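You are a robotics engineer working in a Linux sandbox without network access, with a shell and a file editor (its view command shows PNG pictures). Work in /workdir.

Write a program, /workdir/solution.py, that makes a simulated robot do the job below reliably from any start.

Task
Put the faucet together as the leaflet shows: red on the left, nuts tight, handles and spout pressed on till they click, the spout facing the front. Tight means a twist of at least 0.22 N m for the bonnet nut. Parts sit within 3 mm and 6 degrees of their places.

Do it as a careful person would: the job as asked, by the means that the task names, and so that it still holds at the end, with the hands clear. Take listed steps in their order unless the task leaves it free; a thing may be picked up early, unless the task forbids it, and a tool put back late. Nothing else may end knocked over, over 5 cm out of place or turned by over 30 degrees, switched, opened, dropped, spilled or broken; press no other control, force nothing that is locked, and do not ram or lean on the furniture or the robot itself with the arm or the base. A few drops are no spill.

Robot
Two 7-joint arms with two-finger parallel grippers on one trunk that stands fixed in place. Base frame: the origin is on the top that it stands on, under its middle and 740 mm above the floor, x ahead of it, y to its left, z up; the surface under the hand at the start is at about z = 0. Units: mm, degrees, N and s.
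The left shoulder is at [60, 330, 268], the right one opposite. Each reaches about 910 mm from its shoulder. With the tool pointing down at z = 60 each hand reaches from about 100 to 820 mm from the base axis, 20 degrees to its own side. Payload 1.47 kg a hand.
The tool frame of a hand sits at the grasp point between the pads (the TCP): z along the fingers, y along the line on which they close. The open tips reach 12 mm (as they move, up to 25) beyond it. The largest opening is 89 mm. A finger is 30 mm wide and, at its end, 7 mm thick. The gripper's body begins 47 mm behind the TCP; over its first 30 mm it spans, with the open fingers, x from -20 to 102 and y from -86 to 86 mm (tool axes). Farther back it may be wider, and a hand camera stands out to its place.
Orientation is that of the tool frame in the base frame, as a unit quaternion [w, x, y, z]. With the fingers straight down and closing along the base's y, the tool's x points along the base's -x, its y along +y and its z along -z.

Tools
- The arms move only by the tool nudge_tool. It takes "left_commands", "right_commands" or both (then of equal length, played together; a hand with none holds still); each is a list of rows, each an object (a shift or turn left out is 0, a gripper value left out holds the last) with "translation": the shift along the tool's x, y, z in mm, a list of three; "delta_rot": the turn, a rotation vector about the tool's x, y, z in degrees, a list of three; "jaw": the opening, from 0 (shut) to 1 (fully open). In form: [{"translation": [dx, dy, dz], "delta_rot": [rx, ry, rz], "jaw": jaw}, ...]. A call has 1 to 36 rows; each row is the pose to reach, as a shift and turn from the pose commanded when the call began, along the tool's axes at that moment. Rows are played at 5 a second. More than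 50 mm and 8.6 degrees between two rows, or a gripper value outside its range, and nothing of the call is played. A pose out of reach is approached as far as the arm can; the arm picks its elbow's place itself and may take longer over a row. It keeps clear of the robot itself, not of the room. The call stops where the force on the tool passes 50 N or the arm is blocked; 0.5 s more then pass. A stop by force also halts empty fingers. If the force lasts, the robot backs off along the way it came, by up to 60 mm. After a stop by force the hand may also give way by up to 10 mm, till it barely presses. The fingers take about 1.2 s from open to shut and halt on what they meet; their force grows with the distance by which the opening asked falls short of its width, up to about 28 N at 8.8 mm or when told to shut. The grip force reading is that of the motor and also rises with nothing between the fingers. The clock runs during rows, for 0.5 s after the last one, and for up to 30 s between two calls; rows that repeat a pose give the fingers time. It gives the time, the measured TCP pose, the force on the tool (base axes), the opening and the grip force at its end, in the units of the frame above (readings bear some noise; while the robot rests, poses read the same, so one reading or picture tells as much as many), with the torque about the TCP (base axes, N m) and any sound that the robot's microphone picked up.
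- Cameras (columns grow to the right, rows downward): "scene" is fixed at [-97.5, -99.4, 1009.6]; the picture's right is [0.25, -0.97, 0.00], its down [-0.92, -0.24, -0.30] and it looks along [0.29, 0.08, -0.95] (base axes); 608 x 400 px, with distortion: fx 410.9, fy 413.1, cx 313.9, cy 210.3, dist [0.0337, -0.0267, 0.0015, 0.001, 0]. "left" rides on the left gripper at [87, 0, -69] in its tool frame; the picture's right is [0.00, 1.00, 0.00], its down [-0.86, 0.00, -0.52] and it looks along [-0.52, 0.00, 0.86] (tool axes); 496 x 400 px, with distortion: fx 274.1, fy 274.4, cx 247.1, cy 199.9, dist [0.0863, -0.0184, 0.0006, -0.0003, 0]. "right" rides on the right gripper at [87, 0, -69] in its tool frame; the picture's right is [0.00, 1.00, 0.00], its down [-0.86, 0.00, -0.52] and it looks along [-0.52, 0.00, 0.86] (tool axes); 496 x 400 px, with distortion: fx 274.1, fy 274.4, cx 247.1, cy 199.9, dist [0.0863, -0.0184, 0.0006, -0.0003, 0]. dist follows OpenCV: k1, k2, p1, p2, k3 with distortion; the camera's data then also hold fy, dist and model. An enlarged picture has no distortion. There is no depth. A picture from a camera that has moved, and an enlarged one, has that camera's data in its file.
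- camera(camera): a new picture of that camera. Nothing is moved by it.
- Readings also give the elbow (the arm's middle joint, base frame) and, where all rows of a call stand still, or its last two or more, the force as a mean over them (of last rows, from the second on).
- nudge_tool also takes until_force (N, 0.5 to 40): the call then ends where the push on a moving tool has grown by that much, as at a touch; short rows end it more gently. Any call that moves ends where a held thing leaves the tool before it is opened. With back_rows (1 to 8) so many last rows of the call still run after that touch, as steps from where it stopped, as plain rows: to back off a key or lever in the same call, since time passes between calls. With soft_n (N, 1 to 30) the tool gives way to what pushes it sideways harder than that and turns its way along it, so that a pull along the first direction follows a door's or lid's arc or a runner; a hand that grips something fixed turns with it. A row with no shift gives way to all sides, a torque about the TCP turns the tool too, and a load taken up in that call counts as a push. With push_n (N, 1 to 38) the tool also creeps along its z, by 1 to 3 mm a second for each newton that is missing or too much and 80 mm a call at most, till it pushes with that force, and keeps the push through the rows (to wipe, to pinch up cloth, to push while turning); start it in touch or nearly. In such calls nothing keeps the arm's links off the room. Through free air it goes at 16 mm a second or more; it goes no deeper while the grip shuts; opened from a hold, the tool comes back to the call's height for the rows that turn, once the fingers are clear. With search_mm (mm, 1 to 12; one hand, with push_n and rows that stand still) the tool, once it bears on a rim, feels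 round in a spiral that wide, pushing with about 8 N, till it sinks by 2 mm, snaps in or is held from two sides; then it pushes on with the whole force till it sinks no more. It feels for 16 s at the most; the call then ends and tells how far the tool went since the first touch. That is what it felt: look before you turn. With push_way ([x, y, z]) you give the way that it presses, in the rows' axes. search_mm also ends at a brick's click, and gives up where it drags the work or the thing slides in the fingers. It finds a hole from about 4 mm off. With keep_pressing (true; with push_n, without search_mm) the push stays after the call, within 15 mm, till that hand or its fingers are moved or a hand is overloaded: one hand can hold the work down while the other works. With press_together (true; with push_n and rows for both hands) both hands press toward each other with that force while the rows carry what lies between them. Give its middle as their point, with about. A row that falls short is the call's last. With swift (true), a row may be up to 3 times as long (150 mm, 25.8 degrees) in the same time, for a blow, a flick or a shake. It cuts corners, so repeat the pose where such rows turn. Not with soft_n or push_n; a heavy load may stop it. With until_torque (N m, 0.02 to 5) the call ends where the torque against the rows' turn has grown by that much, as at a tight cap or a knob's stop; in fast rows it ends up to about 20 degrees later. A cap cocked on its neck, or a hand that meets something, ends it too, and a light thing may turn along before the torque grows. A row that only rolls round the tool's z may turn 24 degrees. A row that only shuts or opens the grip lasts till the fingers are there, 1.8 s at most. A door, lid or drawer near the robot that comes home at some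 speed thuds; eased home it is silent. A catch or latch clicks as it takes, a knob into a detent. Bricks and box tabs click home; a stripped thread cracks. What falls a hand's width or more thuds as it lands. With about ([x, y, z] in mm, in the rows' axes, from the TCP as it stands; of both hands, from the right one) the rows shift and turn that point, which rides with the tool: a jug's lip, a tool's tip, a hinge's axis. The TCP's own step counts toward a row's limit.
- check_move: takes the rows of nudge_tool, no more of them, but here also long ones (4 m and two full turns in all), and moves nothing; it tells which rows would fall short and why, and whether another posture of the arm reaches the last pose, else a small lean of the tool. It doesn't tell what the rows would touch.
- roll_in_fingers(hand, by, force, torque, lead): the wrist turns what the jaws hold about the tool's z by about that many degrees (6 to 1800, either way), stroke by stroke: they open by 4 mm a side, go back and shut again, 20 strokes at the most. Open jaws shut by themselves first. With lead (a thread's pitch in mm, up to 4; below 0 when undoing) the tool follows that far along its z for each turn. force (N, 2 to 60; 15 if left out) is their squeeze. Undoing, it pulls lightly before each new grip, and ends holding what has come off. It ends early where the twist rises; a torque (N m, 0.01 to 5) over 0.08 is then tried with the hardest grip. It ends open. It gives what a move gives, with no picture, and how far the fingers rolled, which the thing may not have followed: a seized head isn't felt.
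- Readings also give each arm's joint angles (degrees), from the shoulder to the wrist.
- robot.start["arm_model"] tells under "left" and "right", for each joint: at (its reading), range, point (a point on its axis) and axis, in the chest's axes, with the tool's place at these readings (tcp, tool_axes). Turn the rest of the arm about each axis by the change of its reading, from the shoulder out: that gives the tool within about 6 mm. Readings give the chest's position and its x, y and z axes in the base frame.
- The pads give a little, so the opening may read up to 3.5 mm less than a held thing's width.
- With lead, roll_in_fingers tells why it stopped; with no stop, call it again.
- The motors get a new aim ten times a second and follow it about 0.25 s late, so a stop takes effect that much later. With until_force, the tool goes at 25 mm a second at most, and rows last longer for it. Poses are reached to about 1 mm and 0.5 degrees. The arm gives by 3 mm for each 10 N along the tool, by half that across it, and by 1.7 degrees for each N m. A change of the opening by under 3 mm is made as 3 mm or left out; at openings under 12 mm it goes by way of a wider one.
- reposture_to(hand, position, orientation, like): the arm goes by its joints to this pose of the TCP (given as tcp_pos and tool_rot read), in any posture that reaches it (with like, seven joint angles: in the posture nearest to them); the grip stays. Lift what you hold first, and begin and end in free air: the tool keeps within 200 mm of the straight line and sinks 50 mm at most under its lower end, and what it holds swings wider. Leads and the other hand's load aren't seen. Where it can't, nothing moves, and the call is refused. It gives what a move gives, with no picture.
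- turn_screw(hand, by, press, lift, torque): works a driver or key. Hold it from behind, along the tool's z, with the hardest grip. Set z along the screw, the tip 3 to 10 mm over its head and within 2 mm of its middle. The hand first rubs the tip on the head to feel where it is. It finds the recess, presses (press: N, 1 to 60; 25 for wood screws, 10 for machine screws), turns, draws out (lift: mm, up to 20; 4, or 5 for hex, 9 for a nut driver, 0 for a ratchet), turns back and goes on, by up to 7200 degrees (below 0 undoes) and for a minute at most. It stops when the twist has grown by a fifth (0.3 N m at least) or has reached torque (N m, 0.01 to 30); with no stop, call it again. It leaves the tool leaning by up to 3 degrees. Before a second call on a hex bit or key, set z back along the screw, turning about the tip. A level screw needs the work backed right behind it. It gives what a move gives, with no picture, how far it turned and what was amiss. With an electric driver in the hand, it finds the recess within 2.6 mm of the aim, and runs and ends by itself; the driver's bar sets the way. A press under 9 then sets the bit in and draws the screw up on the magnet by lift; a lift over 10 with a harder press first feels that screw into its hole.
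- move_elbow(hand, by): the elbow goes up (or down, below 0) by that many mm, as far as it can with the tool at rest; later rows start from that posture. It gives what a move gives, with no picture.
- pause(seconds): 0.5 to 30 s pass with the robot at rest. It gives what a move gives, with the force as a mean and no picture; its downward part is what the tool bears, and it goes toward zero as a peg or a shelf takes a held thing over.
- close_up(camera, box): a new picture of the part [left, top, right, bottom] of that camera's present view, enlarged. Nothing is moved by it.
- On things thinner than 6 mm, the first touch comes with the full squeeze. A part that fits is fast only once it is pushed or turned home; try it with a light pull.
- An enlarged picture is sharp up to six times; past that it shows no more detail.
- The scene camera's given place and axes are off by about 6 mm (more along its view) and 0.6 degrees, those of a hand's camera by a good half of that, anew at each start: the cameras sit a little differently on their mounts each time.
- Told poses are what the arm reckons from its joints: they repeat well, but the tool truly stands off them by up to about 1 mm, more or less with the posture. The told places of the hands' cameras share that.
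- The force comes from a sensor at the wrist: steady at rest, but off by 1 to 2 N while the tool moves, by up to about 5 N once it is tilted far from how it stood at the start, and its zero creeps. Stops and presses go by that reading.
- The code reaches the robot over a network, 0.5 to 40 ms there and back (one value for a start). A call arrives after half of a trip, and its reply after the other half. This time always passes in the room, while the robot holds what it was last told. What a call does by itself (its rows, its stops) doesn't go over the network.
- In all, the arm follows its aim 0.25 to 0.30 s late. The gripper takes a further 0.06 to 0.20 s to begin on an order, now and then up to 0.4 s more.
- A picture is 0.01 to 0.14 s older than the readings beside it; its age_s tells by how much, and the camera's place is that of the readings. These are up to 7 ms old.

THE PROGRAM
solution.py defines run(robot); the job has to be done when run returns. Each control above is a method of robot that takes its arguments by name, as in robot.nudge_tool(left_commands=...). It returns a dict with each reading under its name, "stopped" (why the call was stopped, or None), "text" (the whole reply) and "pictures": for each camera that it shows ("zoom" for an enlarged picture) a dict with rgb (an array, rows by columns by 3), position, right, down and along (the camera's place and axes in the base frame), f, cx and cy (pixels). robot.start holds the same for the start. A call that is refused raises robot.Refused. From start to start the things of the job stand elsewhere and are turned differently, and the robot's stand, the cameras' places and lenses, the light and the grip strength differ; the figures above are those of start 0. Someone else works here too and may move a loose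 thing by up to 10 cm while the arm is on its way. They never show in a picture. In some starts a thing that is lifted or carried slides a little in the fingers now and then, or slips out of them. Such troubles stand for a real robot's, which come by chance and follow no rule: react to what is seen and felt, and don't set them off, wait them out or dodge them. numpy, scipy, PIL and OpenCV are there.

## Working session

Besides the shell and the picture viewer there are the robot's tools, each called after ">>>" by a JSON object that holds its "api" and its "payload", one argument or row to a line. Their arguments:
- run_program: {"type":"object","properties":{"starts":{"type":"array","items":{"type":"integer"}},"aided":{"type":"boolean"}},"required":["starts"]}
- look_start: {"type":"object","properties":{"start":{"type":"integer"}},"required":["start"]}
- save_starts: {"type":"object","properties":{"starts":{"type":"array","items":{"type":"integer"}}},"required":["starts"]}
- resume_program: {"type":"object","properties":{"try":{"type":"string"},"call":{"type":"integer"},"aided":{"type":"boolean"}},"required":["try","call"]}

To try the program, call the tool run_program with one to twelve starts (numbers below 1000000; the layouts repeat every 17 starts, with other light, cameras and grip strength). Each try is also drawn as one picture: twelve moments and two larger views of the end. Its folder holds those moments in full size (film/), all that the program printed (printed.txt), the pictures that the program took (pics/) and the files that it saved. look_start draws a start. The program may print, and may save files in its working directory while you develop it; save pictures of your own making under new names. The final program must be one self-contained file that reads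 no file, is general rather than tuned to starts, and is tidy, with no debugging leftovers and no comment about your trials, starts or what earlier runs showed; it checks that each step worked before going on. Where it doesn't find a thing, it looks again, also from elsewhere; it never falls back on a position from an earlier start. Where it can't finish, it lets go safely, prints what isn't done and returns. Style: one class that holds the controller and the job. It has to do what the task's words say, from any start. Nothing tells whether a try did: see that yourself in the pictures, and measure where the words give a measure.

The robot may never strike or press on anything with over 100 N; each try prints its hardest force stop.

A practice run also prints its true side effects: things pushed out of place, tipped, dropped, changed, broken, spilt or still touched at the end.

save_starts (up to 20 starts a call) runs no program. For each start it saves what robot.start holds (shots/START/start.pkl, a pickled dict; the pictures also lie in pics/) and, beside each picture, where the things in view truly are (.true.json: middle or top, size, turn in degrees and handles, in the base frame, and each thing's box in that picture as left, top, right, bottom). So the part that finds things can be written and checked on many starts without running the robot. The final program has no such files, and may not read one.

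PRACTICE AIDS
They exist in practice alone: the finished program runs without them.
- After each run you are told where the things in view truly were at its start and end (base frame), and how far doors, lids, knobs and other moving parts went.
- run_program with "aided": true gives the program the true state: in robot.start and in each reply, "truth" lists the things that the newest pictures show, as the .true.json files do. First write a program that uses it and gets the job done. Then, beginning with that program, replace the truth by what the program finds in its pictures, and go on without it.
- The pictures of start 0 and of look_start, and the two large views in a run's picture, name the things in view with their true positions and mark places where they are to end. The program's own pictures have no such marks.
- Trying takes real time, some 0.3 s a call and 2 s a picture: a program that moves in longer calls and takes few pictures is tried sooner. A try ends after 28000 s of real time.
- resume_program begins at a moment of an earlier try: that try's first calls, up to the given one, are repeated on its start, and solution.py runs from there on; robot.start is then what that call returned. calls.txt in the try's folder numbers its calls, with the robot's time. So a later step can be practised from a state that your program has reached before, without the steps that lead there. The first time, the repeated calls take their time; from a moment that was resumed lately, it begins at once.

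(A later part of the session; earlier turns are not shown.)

```bash
cd /workdir && cat src/a_head.py src/b_move.py
```

```text
"""Puts the faucet together in the order of its leaflet.

Every thing is a small model of cones and boxes. The same model serves to find
the thing in the hand cameras' pictures, to choose a grasp and to keep clear of
it. Poses are 4 x 4 matrices in the base frame; units are mm, degrees and N.
"""
from contextlib import suppress
from itertools import islice, product
from types import SimpleNamespace as Record

import cv2
import numpy as np
from numpy.linalg import inv, norm
from scipy.optimize import least_squares
from scipy.spatial.transform import Rotation


# ---------------------------------------------------------------- geometry

def shift(x=0.0, y=0.0, z=0.0):
    pose = np.eye(4)
    pose[:3, 3] = x, y, z
    return pose


def turn(x=0.0, y=0.0, z=0.0):
    """The pose that turns by this rotation vector."""
    pose = np.eye(4)
    pose[:3, :3] = cv2.Rodrigues(np.radians([x, y, z]))[0]
    return pose


def about(frame, move):
    """The same move, made in the axes of a frame and about its origin."""
    return frame @ move @ inv(frame)


def turn_of(pose):
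    return Rotation.from_matrix(pose[:3, :3]).as_rotvec(degrees=True)


def place_of(pose):
    return pose[:3, 3]


def carry(pose, points):
    return np.asarray(points, float) @ pose[:3, :3].T + pose[:3, 3]


def unit(vectors):
    return vectors / np.maximum(norm(vectors, axis=-1, keepdims=True), 1e-9)


def wrap(angle, period=360.0):
    return (angle + period / 2) % period - period / 2


def bearing(vector):
    return np.degrees(np.arctan2(vector[1], vector[0]))


def angle_between(a, b):
    return np.degrees(np.arctan2(norm(np.cross(a, b)), np.dot(a, b)))


def upright(pose):
    return angle_between(UP, pose[:3, 2]) < 12


def lean_of(tool):
    return np.degrees(np.arccos(np.clip(-tool[2, 2], -1, 1)))


def span(low, high, step):
    """Evenly spread values from low to high, at most a step apart."""
    return np.linspace(low, high, int(np.ceil(abs(high - low) / step - 1e-9)) + 1)


def grid(xs=(0,), ys=(0,), zs=(0,)):
    return np.stack(np.meshgrid(xs, ys, zs), -1).reshape(-1, 3).astype(float)


def square(half, step):
    return grid(span(-half, half, step), span(-half, half, step))


def circle(radius, z, x=0.0, y=0.0, step=1.5):
    """Points on a level circle, and its tangents there."""
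    angles = np.linspace(0, 2 * np.pi, max(8, int(2 * np.pi * radius / step)), endpoint=False)
    cos, sin = np.cos(angles), np.sin(angles)
    return np.c_[x + radius * cos, y + radius * sin, z + 0 * cos], np.c_[-sin, cos, 0 * cos]


def stroke(*corners, step=8.0):
    """Points on the straight lines through these corners, and their directions."""
    corners = np.array(corners, float)
    pieces = [(a + span(0, 1, step / norm(b - a))[1:-1, None] * (b - a), unit(b - a))
              for a, b in zip(corners, corners[1:])]
    return np.vstack([p for p, _ in pieces]), np.vstack([0 * p + way for p, way in pieces])


def rectangle(x, y, z):
    return stroke((x, y, z), (-x, y, z), (-x, -y, z), (x, -y, z), (x, y, z))


def lathe(*steps, frame=np.eye(4)):
    """Cones along a frame's z, from steps of (from z, to z, from radius, to radius, colour)."""
    return [(carry(frame, (0, 0, z0)), carry(frame, (0, 0, z1)), r0, r1, colour)
            for z0, z1, r0, r1, colour in steps]


def box(xs, ys, zs, frame=np.eye(4)):
    ends = np.array([xs, ys, zs], float)
    return frame @ shift(*ends.mean(1)), abs(ends[:, 1] - ends[:, 0]) / 2


def box_skin(pose, half, step):
    points = grid(*(span(-h, h, step) for h in half))
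    return carry(pose, points[(abs(points) > half - 1e-6).any(1)])


def make_shape(cones=(), boxes=(), edges=(), marks=(), snug=0, slack=2.8, **facts):
    """A model: its solids, its crisp edges, and marks (colour, points) beside those of its cones."""
    marks, pieces, spine = list(marks), [box_skin(*each, 25) for each in boxes], [np.zeros((0, 7))]
    for a, b, r0, r1, colour in cones:
        axis, length = unit(b - a), norm(b - a)
        side = unit(np.cross(axis, (0.36, 0.48, 0.8)))
        ring = circle(1, 0, step=0.5)[0] @ np.array([side, np.cross(axis, side), axis])
        pieces.append(np.vstack([a + t * (b - a) + (r0 + t * (r1 - r0)) * ring for t in span(0, 1, 10 / length)]))
        if colour:
            marks += [(colour, a + t * (b - a) + (r0 + t * (r1 - r0)) * ring) for t in (0.3, 0.7)]
        if abs(r1 - r0) < 0.1 * length:
            spine += [np.r_[a + t * (b - a), axis, r0 + t * (r1 - r0)]
                      for t in span(0, 1, 1.5 / length)[1:-1]]
    edges = list(edges) or [(np.zeros((0, 3)), np.zeros((0, 3)))]
    skin = np.vstack(pieces)
    middle = (skin.min(0) + skin.max(0)) / 2
    return Record(
        cones=np.array([np.r_[a, unit(b - a), norm(b - a), r0, r1] for a, b, r0, r1, _ in cones]),
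        boxes=[(inv(pose), half) for pose, half in boxes], spine=np.vstack(spine), skin=skin, pieces=pieces,
        edge_points=np.vstack([p for p, _ in edges]), edge_ways=np.vstack([w for _, w in edges]),
        marks={c: np.vstack([p for colour, p in marks if colour == c]) for c, _ in marks},
        middle=middle, radius=norm(skin - middle, axis=1).max(), snug=snug, slack=slack, **facts)


def distance(shape, pose, points):
    """How far points lie outside a model at this pose; below 0 inside it."""
    points = carry(inv(pose), points)
    nearest = np.full(points.shape[:-1], np.inf)
    if len(shape.cones):
        start, axis = shape.cones[:, :3], shape.cones[:, 3:6]
        length, r0, r1 = shape.cones[:, 6:].T
        along = points @ axis.T - (start * axis).sum(1)
        squared = (points ** 2).sum(-1)[..., None] - 2 * points @ start.T + (start ** 2).sum(1)
        out = np.sqrt(np.maximum(squared - along ** 2, 0)) - r0 - (r1 - r0) * np.clip(along / length, 0, 1)
        past = np.maximum(-along, along - length)
        nearest = np.where((out > 0) & (past > 0), np.hypot(out, past), np.maximum(out, past)).min(-1)
    for into, half in shape.boxes:
        over = abs(carry(into, points)) - half
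        nearest = np.minimum(nearest, norm(np.maximum(over, 0), axis=-1) + np.minimum(over.max(-1), 0))
    return nearest


# ---------------------------------------------------------------- the robot

HANDS = ("left", "right")
SIDE = {"left": 1, "right": -1}
UP = np.array([0.0, 0.0, 1.0])
DOWN = turn(y=180)
CAMERA_IN_TOOL = np.array([87.0, 0.0, -69.0])
FULL_OPENING = 89.0


def tip_reach(opening):
    """How far the finger tips stand beyond the TCP: they swing on links."""
    return np.sqrt(54.7 ** 2 - (opening / 2 - 9.5) ** 2) - 29.9


def finger_boxes(opening):
    face, tip = opening / 2, tip_reach(opening)
    pieces = [(15, 0, 7, 0, 40), (8, 7, 13.5, 7, 45), (14, 0, 17, 40, 54),
              (8, 17, 31, 44, 68), (8, 31, min(49, 86 - face), 56, 82)]
    return [box((-x, x), (side * (face + y0), side * (face + y1)), (tip - z1, tip - z0))
            for x, y0, y1, z0, z1 in pieces for side in (1, -1)]


HAND_BODY = np.vstack([box_skin(*each, 13) for each in (
    box((-23, 23), (-53, 53), (-130, -47)), box((-40, 40), (-53, 53), (-290, -130)),
    box((-58, -30), (-30, 30), (-124, -80)), box((72, 113), (-16, 16), (-103, -64)),
    box((30, 85), (-8, 8), (-130, -88)))])
PALM = box((-23, 23), (-53, 53), (-130, -47))
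STANDS = make_shape(
    [cone for y in (330, -330) for cone in lathe(
        (0, 20, 67, 67, None), (20, 190, 50, 50, None), (190, 340, 85, 85, None), frame=shift(60, y))]
    + lathe((0, 130, 58, 58, None), (130, 900, 30, 30, None)),
    [box((0, 80), (-30, 30), (50, 130))])

# Where a hand looks at the bench: x, y toward its own side, lean of the tool.
STATIONS = [(400, 0, 18), (400, 280, 18), (190, 180, 0), (330, 540, 10), (520, 330, 30), (110, 520, 0)]
# Views of the faucet body for a camera's calibration: yaw, shift along the tool's x and y, height.
CALIBRATION_VIEWS = [(-50, 0, 60, 330), (-110, 0, 0, 195), (-20, 30, -40, 195), (20, -30, 40, 195),
                     (110, 0, 0, 195), (50, 0, -60, 330)]
LENS_DOUBT = np.array([4, 4, 4, 0.6, 0.6, 0.6, 0.015])
# How far a fit may shift and turn a thing that stands, that leans in a hole, and that has fallen.
STANDING, LEANING, FALLEN = np.array([[5, 5, 0, 0, 0, 5], [0.2, 0.2, 0.1, 3, 3, 6], [5, 5, 3, 6, 6, 6]])


# ---------------------------------------------------------------- the things
# A part's frame is at its foot, z up as it is to be fitted. Facts of a part:
#   period   it looks the same after this turn; 0 for a round part
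#   hole     (radius, z) of a spot that is dark while it stands free
#   key      (colour, z) of the piece by which it is noticed when it has fallen
#   rests    the tilts at which it may then lie; side: its tilt when it lies on its side
#   grip     (x, z of the finger tips, width) of the upright grasp
#   holds    (frame, width) of the places by which a fallen one is taken; the pads close along y
#   entry    its foot starts this far over its seat when it is put on
#   snug     from this far over its seat it has to be pushed
#   slack    from this far over its seat it may be let go

def across(frames, width, step=15):
    """Holds from all round on a piece that runs along the z of these frames."""
    return [(frame @ turn(z=roll), width) for frame in frames for roll in range(0, 360, step)]


def end_to_end(length):
    return [(shift(z=length / 2) @ turn(x=angle), length) for angle in (-90, 90)]


def cartridge_shape(colour):
    return make_shape(
        lathe((0, 1.4, 7.8, 9.05, None), (1.4, 24, 9.05, 9.05, None), (24, 26.7, 11.85, 11.85, colour),
              (26.7, 40, 5.4, 5.4, colour), (40, 55.5, 5.05, 5.05, "brass"), (55.5, 56.7, 5, 4, None)),
        edges=[circle(9.2, 5.1), circle(9.2, 7.8), circle(11.9, 24), circle(11.85, 26.7, step=1),
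               circle(4, 56.7, step=0.7)],
        marks=[(colour, circle(9, 26.7, step=3)[0]), ("brass", circle(2, 56.7)[0])],
        period=0, key=(colour, 28), rests=[0, 60, 83, 105], side=83, grip=(0, 29, 10.8), entry=23.5, snug=22.2,
        holds=across([shift(z=8), shift(z=14)], 18.1) + across([shift(z=38), shift(z=47)], 10.5) + end_to_end(56.7))


def handle_shape(colour):
    arms = [cone for yaw in (0, 90, 180, 270) for cone in lathe(
        (12, 19.5, 3.85, 3.85, "white"), (19.5, 22, 3.85, 5.4, "white"), (22, 26.1, 5.4, 5.4, "white"),
        (26.1, 27.8, 5.4, 2.5, None), frame=shift(z=24) @ turn(z=yaw) @ turn(y=90))]
    return make_shape(
        lathe((0, 16, 10.45, 10.45, None), (16, 29, 10.45, 12, None), (29, 31.1, 12, 10, None)) + arms,
        edges=[circle(10, 31.1, step=1), circle(12, 29.1), circle(10.45, 6.9)],
        marks=[(colour, circle(5, 31.3)[0]), (colour, circle(10.45, 5, step=3)[0])],
        period=90, key=("white", 24), rests=[0, 58, 174], side=58, grip=(0, 14, 55.6), entry=16,
        holds=across([shift(z=24)], 55.6, 90) + across([shift(z=9)], 20.9))


def spout_bend(angle):
    """The frame in the middle of the spout's tube at this angle along its bend."""
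    return shift(41.5, 0, 106.5) @ turn(y=angle) @ shift(-41.5)


NUT = make_shape(
    lathe((0, 13, 17.1, 17.1, "brass"), (13, 14, 17.1, 16, None)),
    edges=[circle(6.1, 14, step=0.5), circle(16, 14, step=3), circle(17.1, 0.5, step=3)],
    marks=[("brass", circle(9, 14, step=4)[0]), ("brass", circle(14, 14, step=4)[0])],
    period=0, hole=(3.5, 14), key=("brass", 8), rests=range(0, 181, 30), side=90, grip=(0, 3, 34), entry=36,
    holds=across([shift(z=7)], 34) + end_to_end(14))
BELL = make_shape(
    lathe((0, 1.5, 24, 24, None), (1.5, 5, 24, 21.5, None), (5, 28, 21.5, 21, None),
          (28, 34, 21, 16.5, None), (34, 37, 16.5, 7, None)),
    edges=[circle(6.72, 37, step=0.5), circle(20.35, 29.5, step=3), circle(24.1, 0.2, step=5)],
    marks=[("plain", circle(11, 36, step=4)[0]), ("plain", circle(15, 34.6, step=4)[0])],
    period=0, hole=(4, 37), key=("odd", 20), rests=[0, 96, 165, 180], side=96, grip=(0, 16, 41.6), entry=58,
    holds=across([shift(z=17)], 42) + end_to_end(37))
COLLAR = make_shape(
    lathe((0, 1.5, 19.5, 19.5, None), (1.5, 4, 19.5, 17.5, None), (4, 23.7, 17.5, 17, None)),
    edges=[circle(14.1, 23.7), circle(17, 23.7), circle(19.5, 0.1, step=3), circle(14.1, 0, step=3)],
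    period=0, hole=(10, 23.7), key=("odd", 12), rests=[0, 96, 180], side=96, grip=(0, 14.5, 34.4), entry=24,
    holds=across([shift(z=14)], 34.6) + end_to_end(23.7))
STEM = lathe((0, 1.8, 6.8, 8, None), (1.8, 6.2, 8, 8, "brass"), (6.2, 14.2, 8, 8, None), (14.2, 23, 8, 8, "brass"),
             (23, 26, 17, 17, None), (26, 33.5, 17, 9, None), (33.5, 106.5, 8.8, 8.8, None))
STEM_EDGES = [circle(8.05, z, step=1) for z in (6.2, 8.2, 12.2, 14.2)] + [circle(17, 23), circle(17, 26), circle(9, 33.5)]
NOZZLE = spout_bend(168)
SPOUT = make_shape(
    STEM + [(place_of(spout_bend(a)), place_of(spout_bend(a + 12)), 8.8, 8.8, None) for a in range(0, 168, 12)]
    + lathe((-1.2, 13, 10.3, 10.3, None), frame=NOZZLE), stem=make_shape(STEM, edges=STEM_EDGES),
    edges=STEM_EDGES + [(carry(NOZZLE, points), ways @ NOZZLE[:3, :3].T)
                        for points, ways in (circle(10.3, -1.2, step=1), circle(10.3, 13, step=1))],
    period=360, key=("brass", 11), rests=range(55, 110, 10), side=94, grip=(41.5, 130, 17.6), entry=24, slack=9,
    holds=across([shift(z=z) for z in (55, 75, 95)] + [spout_bend(angle) for angle in range(15, 166, 25)], 17.6))
ROD = make_shape(
    lathe((0, 104, 2.95, 2.95, None), (104, 116.3, 7, 7, None), (116.3, 119.2, 7, 4, "odd")),
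    edges=[circle(r, z, step=0.5) for r, z in ((2.95, 0), (7, 104.2), (7, 116.3), (4, 119.2))],
    period=0, key=("white", 112), rests=range(58, 112, 10), side=88, grip=(0, 100, 14), entry=24, slack=9,
    holds=across([shift(z=111)], 14) + across([shift(z=z) for z in (25, 55, 85)], 6))

HOT, COLD, SOCKET, GUIDE = (0, 50.8), (0, -50.8), (-7, 0), (23, 0)
BORES = [(HOT, 9.5, 13), (COLD, 9.5, 13), (SOCKET, 8.65, 13.4), (GUIDE, 3.7, 7)]
DOTS = {"red": (-40.7, 50.8, 30), "blue": (-40.7, -50.8, 30)}
BODY = make_shape(
    [cone for at, _, outer in BORES for cone in lathe((44, 66, outer, outer, None), frame=shift(*at))],
    [box((-49, 49), (-109, 109), (0, 30)), box((-31, 31), (-81, 81), (30, 44)), box((-12, 12), (-130, 130), (0, 6))],
    edges=[circle(bore, 66, *at, step=1) for at, bore, _ in BORES]
    + [circle(6, z, x, y, step=1) for x, y, z in DOTS.values()],
    marks=[("brass", circle(11.3, 68, *at, step=5)[0]) for at in (HOT, COLD, SOCKET)]
    + [(colour, circle(3, z, x, y)[0]) for colour, (x, y, z) in DOTS.items()],
    sets_off=("red", "blue", "brass"))

SPOUT_IN_BLOCK, ROD_IN_BLOCK = shift(40, 35, 5) @ turn(z=-90), shift(-70, -30, 6)
SPARE_HOLES = [(5, -30), (75, -30)]
BLOCK = make_shape(
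    boxes=[box((-100, 100), (-60, 60), (0, 28))],
    edges=[rectangle(100, 60, 28), circle(8, 28, *SPOUT_IN_BLOCK[:2, 3]), circle(3.5, 28, *ROD_IN_BLOCK[:2, 3], step=1)]
    + [circle(9.5, 28, *at, step=3) for at in SPARE_HOLES],
    marks=[("wood", rectangle(94, 54, 28)[0])] + [("dark", circle(4, 28, *at)[0]) for at in SPARE_HOLES],
    sets_off=("red", "blue", "brass"))

SHEET = turn(y=-57)
SHEET_RIM = [(180, 210, 0), (0, 210, 0), (0, -210, 0), (180, -210, 0)]
LEAFLET = make_shape(
    boxes=[box((0, 320), (-212, 212), (-150, 0), frame=SHEET)],
    marks=[(colour, carry(SHEET, stroke(*[(x + by, y - by * np.sign(y), 1) for x, y, _ in SHEET_RIM])[0]))
           for colour, by in (("white", 4), ("white", 12), ("white", 50), ("mat", -4), ("mat", -12))])

# The leaflet's steps: name, model, seat on the faucet body.
STEPS = [
    ("hot cartridge", cartridge_shape("red"), shift(*HOT, 44.5)),
    ("cold cartridge", cartridge_shape("blue"), shift(*COLD, 44.5)),
    ("hot bonnet nut", NUT, shift(*HOT, 66)),
    ("cold bonnet nut", NUT, shift(*COLD, 66)),
    ("hot trim bell", BELL, shift(*HOT, 44)),
    ("cold trim bell", BELL, shift(*COLD, 44)),
    ("spout collar", COLLAR, shift(*SOCKET, 44)),
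    ("hot handle", handle_shape("red"), shift(*HOT, 86)),
    ("cold handle", handle_shape("blue"), shift(*COLD, 86)),
    ("spout", SPOUT, shift(*SOCKET, 46) @ turn(z=180)),
    ("lift rod", ROD, shift(*GUIDE, 44)),
]
PITCH, THREAD = 1.5, 5.0  # the bonnet nut's way down: for each turn, and in all
TIGHT = 0.32  # N m, well over the least twist that the task asks for
PROBES = np.vstack([circle(radius, 0, step=1.4)[0] for radius in (1, 2, 3)])


class FaucetJob:
    """The controller and the job. A step that fails raises RuntimeError and is tried anew."""

    def __init__(self, robot):
        self.robot = robot
        self.state = dict(robot.start)
        self.hand = None
        self.held = None
        self.unloaded = np.zeros(3)
        self.aim = {hand: self.tool(hand) for hand in HANDS}
        self.lens = {hand: np.zeros(7) for hand in HANDS}
        self.mount = {hand: inv(self.aim[hand]) @ self.told_pose(robot.start["pictures"][hand])
                      for hand in HANDS}
        self.body_seen_by = {}
        self.hand_skins = {}
        self.stands = Record(name="robot", shape=STANDS, pose=np.eye(4))
        self.body = Record(name="faucet body", shape=BODY, pose=None)
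        self.leaflet = Record(name="leaflet", shape=LEAFLET, pose=None)
        self.block = Record(name="drilled block", shape=BLOCK, pose=None)
        self.parts = [Record(name=name, shape=shape, seat=seat, stand=None, pose=None, near=np.array([350, 0, 0]),
                             placed=False, turned=0, clicked=False, done=False) for name, shape, seat in STEPS]
        self.spout, self.rod = self.parts[-2:]
        self.spout.stand, self.rod.stand = SPOUT_IN_BLOCK, ROD_IN_BLOCK

    def things(self, but=()):
        """Everything whose place is known and that is not in the hand."""
        left_out = list(but) + ([self.held.part] if self.held else [])
        return [thing for thing in [self.stands, self.body, self.leaflet, self.block] + self.parts
                if thing.pose is not None and not any(thing is other for other in left_out)]

    # ------------------------------------------------------------ the arms

    def tool(self, hand=None):
        hand = hand or self.hand
        w, x, y, z = self.state[hand + "_tool_rot"]
        pose = shift(*self.state[hand + "_tcp_pos"])
        pose[:3, :3] = Rotation.from_quat([x, y, z, w]).as_matrix()
        return pose

    def opening(self):
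        return self.state[self.hand + "_opening"]

    def force(self):
        return np.array(self.state[self.hand + "_force"])

    def chain(self, hand, angles):
        """The tool's pose and the joints' points and axes at these joint angles."""
        model, chest = self.robot.start["arm_model"][hand], self.robot.start["chest position"]
        pose, points, axes = shift(*chest), [], []
        for point, axis, angle in zip(model["point"], np.array(model["axis"]), angles - model["at"]):
            points.append(carry(pose, point))
            axes.append(pose[:3, :3] @ axis)
            joint = turn(*axis * angle)
            joint[:3, 3] = point - carry(joint, point)
            pose = pose @ joint
        tool = shift(*model["tcp"])
        tool[:3, :3] = np.transpose(model["tool_axes"])
        return pose @ tool, np.array(points), np.array(axes)

    def shoulder(self, hand):
        return np.add(self.robot.start["arm_model"][hand]["point"][0], self.robot.start["chest position"])

    def from_trunk(self, point):
        """The level direction from the nearer shoulder to a point."""
        return unit((point - self.shoulder("left" if point[1] > 0 else "right")) * (1, 1, 0))

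    def polar(self, hand, pose):
        """A tool pose as bearing and distance from the shoulder, height, lean (two values) and yaw."""
        out, along = place_of(pose) - self.shoulder(hand), pose[:3, 2]
        lean = unit(np.cross(-UP, along)) * angle_between(-UP, along)
        yaw = bearing((turn(*-lean) @ pose @ DOWN)[:3, 0])
        return np.array([bearing(out), norm(out[:2]), pose[2, 3], lean[0], lean[1], yaw])

    def from_polar(self, hand, values):
        angle, out, z, lean_x, lean_y, yaw = values
        x, y, _ = self.shoulder(hand) + carry(turn(z=angle), (out, 0, 0))
        return shift(x, y, z) @ turn(lean_x, lean_y) @ turn(z=yaw) @ DOWN

    def posture(self, hand, pose):
        """Joint angles for a pose with the elbow up, the joints' points, and what is left to go."""
        angle, *_, yaw = self.polar(hand, pose)
        angles = np.array([-SIDE[hand] * angle, 0, 0, 110, 0, 70, wrap(SIDE[hand] * (yaw - angle) + 180)])
        for _ in range(25):
            tool, points, axes = self.chain(hand, angles)
            miss = np.r_[place_of(pose) - place_of(tool), 5 * turn_of(pose @ inv(tool))]
            if norm(miss) < 0.5:
                break
            rates = np.c_[np.radians(np.cross(axes, place_of(tool) - points)), 5 * axes]
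            rates[2] = 0
            change = rates @ np.linalg.solve(rates.T @ rates + 0.05 * np.eye(6), miss)
            angles = angles + change * min(1, 25 / abs(change).max())
        angles[6] = wrap(angles[6])
        return angles, points, norm(miss)

    def reaches(self, hand, pose, twist=160):
        """Whether the arm takes this pose with room in its joints and its wrist clear of things."""
        angles, points, miss = self.posture(hand, pose)
        if miss > 1 or not (38 < angles[3] < 176 and abs(angles[4]) < 110 and 12 < angles[5] < 165
                            and abs(angles[1]) < 105 and abs(angles[6]) < twist):
            return False
        return self.clearance(points[5:], self.things(but=[self.stands]), 90) >= 90

    def hand_skin(self, opening):
        """Points on the fingers at this opening."""
        key = round(opening)
        if key not in self.hand_skins:
            self.hand_skins[key] = np.vstack([box_skin(*each, 6) for each in finger_boxes(key)])
        return self.hand_skins[key]

    @staticmethod
    def clearance(points, things, most=30.0):
        """The least distance from points to things, as far as it is under a limit."""
        for thing in things:
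            middle = carry(thing.pose, thing.shape.middle)
            near = points[norm(points - middle, axis=1) < thing.shape.radius + max(most, 0)]
            if len(near):
                most = min(most, distance(thing.shape, thing.pose, near).min())
        return most

    def room(self, pose, opening, things):
        """The room round the hand at this pose. Its body needs more than the fingers do."""
        fingers, body = carry(pose, self.hand_skin(opening)), carry(pose, HAND_BODY)
        if fingers[:, 2].min() < 1.2 or body[:, 2].min() < 8:
            return -1.0
        return min(self.clearance(fingers, things), self.clearance(body, things, 35) - 5)

    def play(self, poses, opening=None, **options):
        """Takes the working hand through these poses. Tells the last reply."""
        hand = self.hand
        while poses:
            back = inv(self.aim[hand])
            count = next((k for k, pose in enumerate(poses[:36]) if norm(turn_of(back @ pose)) > 170), 36)
            batch, poses = poses[:count], poses[count:]
            rows = self.rows(batch)
            if opening is not None:
                rows[0]["jaw"] = min(opening / FULL_OPENING, 1.0)
            reply = self.robot.nudge_tool(**{hand + "_commands": rows}, **options)
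            self.state.update(reply)
            reply["short"] = bool(reply["stopped"]) or "out of reach" in reply["text"]
            if "as far along as the tool got" in reply["text"]:
                way = unit(place_of(batch[-1] - self.aim[hand]))
                self.aim[hand] = shift(*way * (way @ place_of(self.tool() - self.aim[hand]))) @ self.aim[hand]
                break
            if reply["short"]:
                self.aim[hand] = self.tool()
                break
            self.aim[hand] = batch[-1]
        return reply

    def rows(self, poses):
        """Poses as rows of a call. Their turns count on past half a turn."""
        rows, last = [], np.zeros(3)
        for pose in poses:
            step = inv(self.aim[self.hand]) @ pose
            spin = turn_of(step)
            last = spin if norm(spin - last) < 180 else spin - 360 * unit(spin)
            rows.append({"translation": place_of(step).tolist(), "delta_rot": last.tolist()})
        return rows

    @staticmethod
    def straight(start, goal, step):
        way, spin = place_of(goal) - place_of(start), turn_of(inv(start) @ goal)
        count = int(max(1, np.ceil(norm(way) / step), np.ceil(norm(spin) / 8)))
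        return [shift(*way * t) @ start @ turn(*spin * t) for t in np.linspace(0, 1, count + 1)[1:]]

    def line(self, goal, step=20.0, **options):
        return self.play(self.straight(self.aim[self.hand], goal, step), **options)

    def glide(self, poses, **options):
        """A move through free air. Where the tool comes to rest tells what the arm is aiming at."""
        reply = self.play(poses + poses[-1:], **options)
        if reply["short"]:
            raise RuntimeError("a move ended early: " + (reply["stopped"] or "out of reach"))
        off = inv(self.aim[self.hand]) @ self.tool()
        share = 1.0 if norm(place_of(off)) > 1.8 or norm(turn_of(off)) > 0.9 else 0.35
        self.aim[self.hand] = self.aim[self.hand] @ shift(*share * place_of(off)) @ turn(*share * turn_of(off))

    def go(self, goal, step=20.0, **options):
        self.glide(self.straight(self.aim[self.hand], goal, step), **options)

    def jaws(self, opening):
        rows = [{"jaw": min(opening / FULL_OPENING, 1.0)}]
        self.state.update(self.robot.nudge_tool(**{self.hand + "_commands": rows}))

    def route(self, start, goal, opening, load=None, twist=None):
        """Poses up, round the shoulder and down, clear of all things; None if there are none.

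        The wrist turns the way that keeps it inside its range. A load is points in the tool's frame.
        """
        hand, things = self.hand, self.things()
        a, b = self.polar(hand, start), self.polar(hand, goal)
        twist_a, twist_b = (self.posture(hand, pose)[0][6] for pose in (start, goal))
        twist = self.state[hand + "_joint angles"][6] if twist is None else twist
        spin = SIDE[hand] * (twist_b - twist - wrap(twist_a - twist)) + b[0] - a[0]
        b[5] = a[5] + spin + wrap(b[5] - a[5] - spin)
        points = np.vstack([self.hand_skin(opening)[::3], HAND_BODY] + ([] if load is None else [load]))
        ends = min(self.clearance(carry(pose, points), [self.stands]) for pose in (start, goal))
        others = [thing for thing in things if thing is not self.stands]

        def clear(pose):
            moved = carry(pose, points)
            return (moved[:, 2].min() > 70 and self.clearance(moved, others, 18) >= 18
                    and self.clearance(moved, [self.stands]) >= min(ends - 8, 8))

        change = abs(b - a)
        length = np.hypot(np.radians(change[0]) * max(a[1], b[1]), norm(change[1:3]))
        count = int(max(length / (40 if load is None else 25), (norm(change[3:5]) + change[5]) / 8)) + 1
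        for height in np.arange(min(a[2], b[2]), 460, 20):
            top_a, top_b = (np.r_[end[:2], max(end[2], height), end[3:]] for end in (a, b))
            over = [self.from_polar(hand, top_a + t * (top_b - top_a)) for t in np.linspace(0, 1, count + 1)]
            if all(clear(pose) for pose in over):
                return (self.straight(start, over[0], 30) + over[1:] + self.straight(over[-1], goal, 30))
        return None

    def allowed(self, poses):
        """Whether the robot itself finds these poses in reach and clear of its own links."""
        some = poses[::-1][::len(poses) // 36 + 1][::-1]
        return "every row is in reach" in self.robot.check_move(**{self.hand + "_commands": self.rows(some)})["text"]

    def way_to(self, goal, opening=None):
        load = carry(self.held.pose, self.held.part.shape.skin) if self.held else None
        return self.route(self.aim[self.hand], goal, max(self.opening(), opening or 0), load)

    def can_travel(self, goal):
        poses = self.reaches(self.hand, goal) and self.way_to(goal, FULL_OPENING)
        return bool(poses) and self.allowed(poses)

    def travel(self, goal, opening=None):
        poses = self.way_to(goal, opening)
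        if poses is None:
            raise RuntimeError("there is no clear way for the hand")
        self.glide(poses, opening=opening)
        self.raise_elbow()

    def raise_elbow(self):
        """Long moves let the elbow drift to a side, where the shoulder runs out of range: brings it back on top."""
        hand, tool = self.hand, self.aim[self.hand]
        if abs(self.state[hand + "_joint angles"][2]) < 28:
            return
        if self.held is None and self.clearance(carry(tool, np.vstack([HAND_BODY, 25 * UP])), self.things(), 70) >= 70 \
                and tool[2, 3] > 190:
            orientation = np.roll(Rotation.from_matrix(tool[:3, :3]).as_quat(), 1).tolist()
            with suppress(self.robot.Refused):
                self.state.update(self.robot.reposture_to(hand=hand, position=place_of(tool).tolist(),
                                                          orientation=orientation,
                                                          like=self.posture(hand, tool)[0].tolist()))
                return
        self.state.update(self.robot.move_elbow(hand=hand, by=150))

    def park(self):
        side = SIDE[self.hand]
        self.travel(self.from_polar(self.hand, (75 * side, 440, 340, 0, 0, 180 + 45 * side)), FULL_OPENING)

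    def use(self, hand):
        """Makes this the working hand; the other one gets out of its way."""
        if self.hand not in (hand, None):
            self.park()
        self.hand = hand
        self.body.pose = self.body_seen_by.get(hand, self.body.pose)
```

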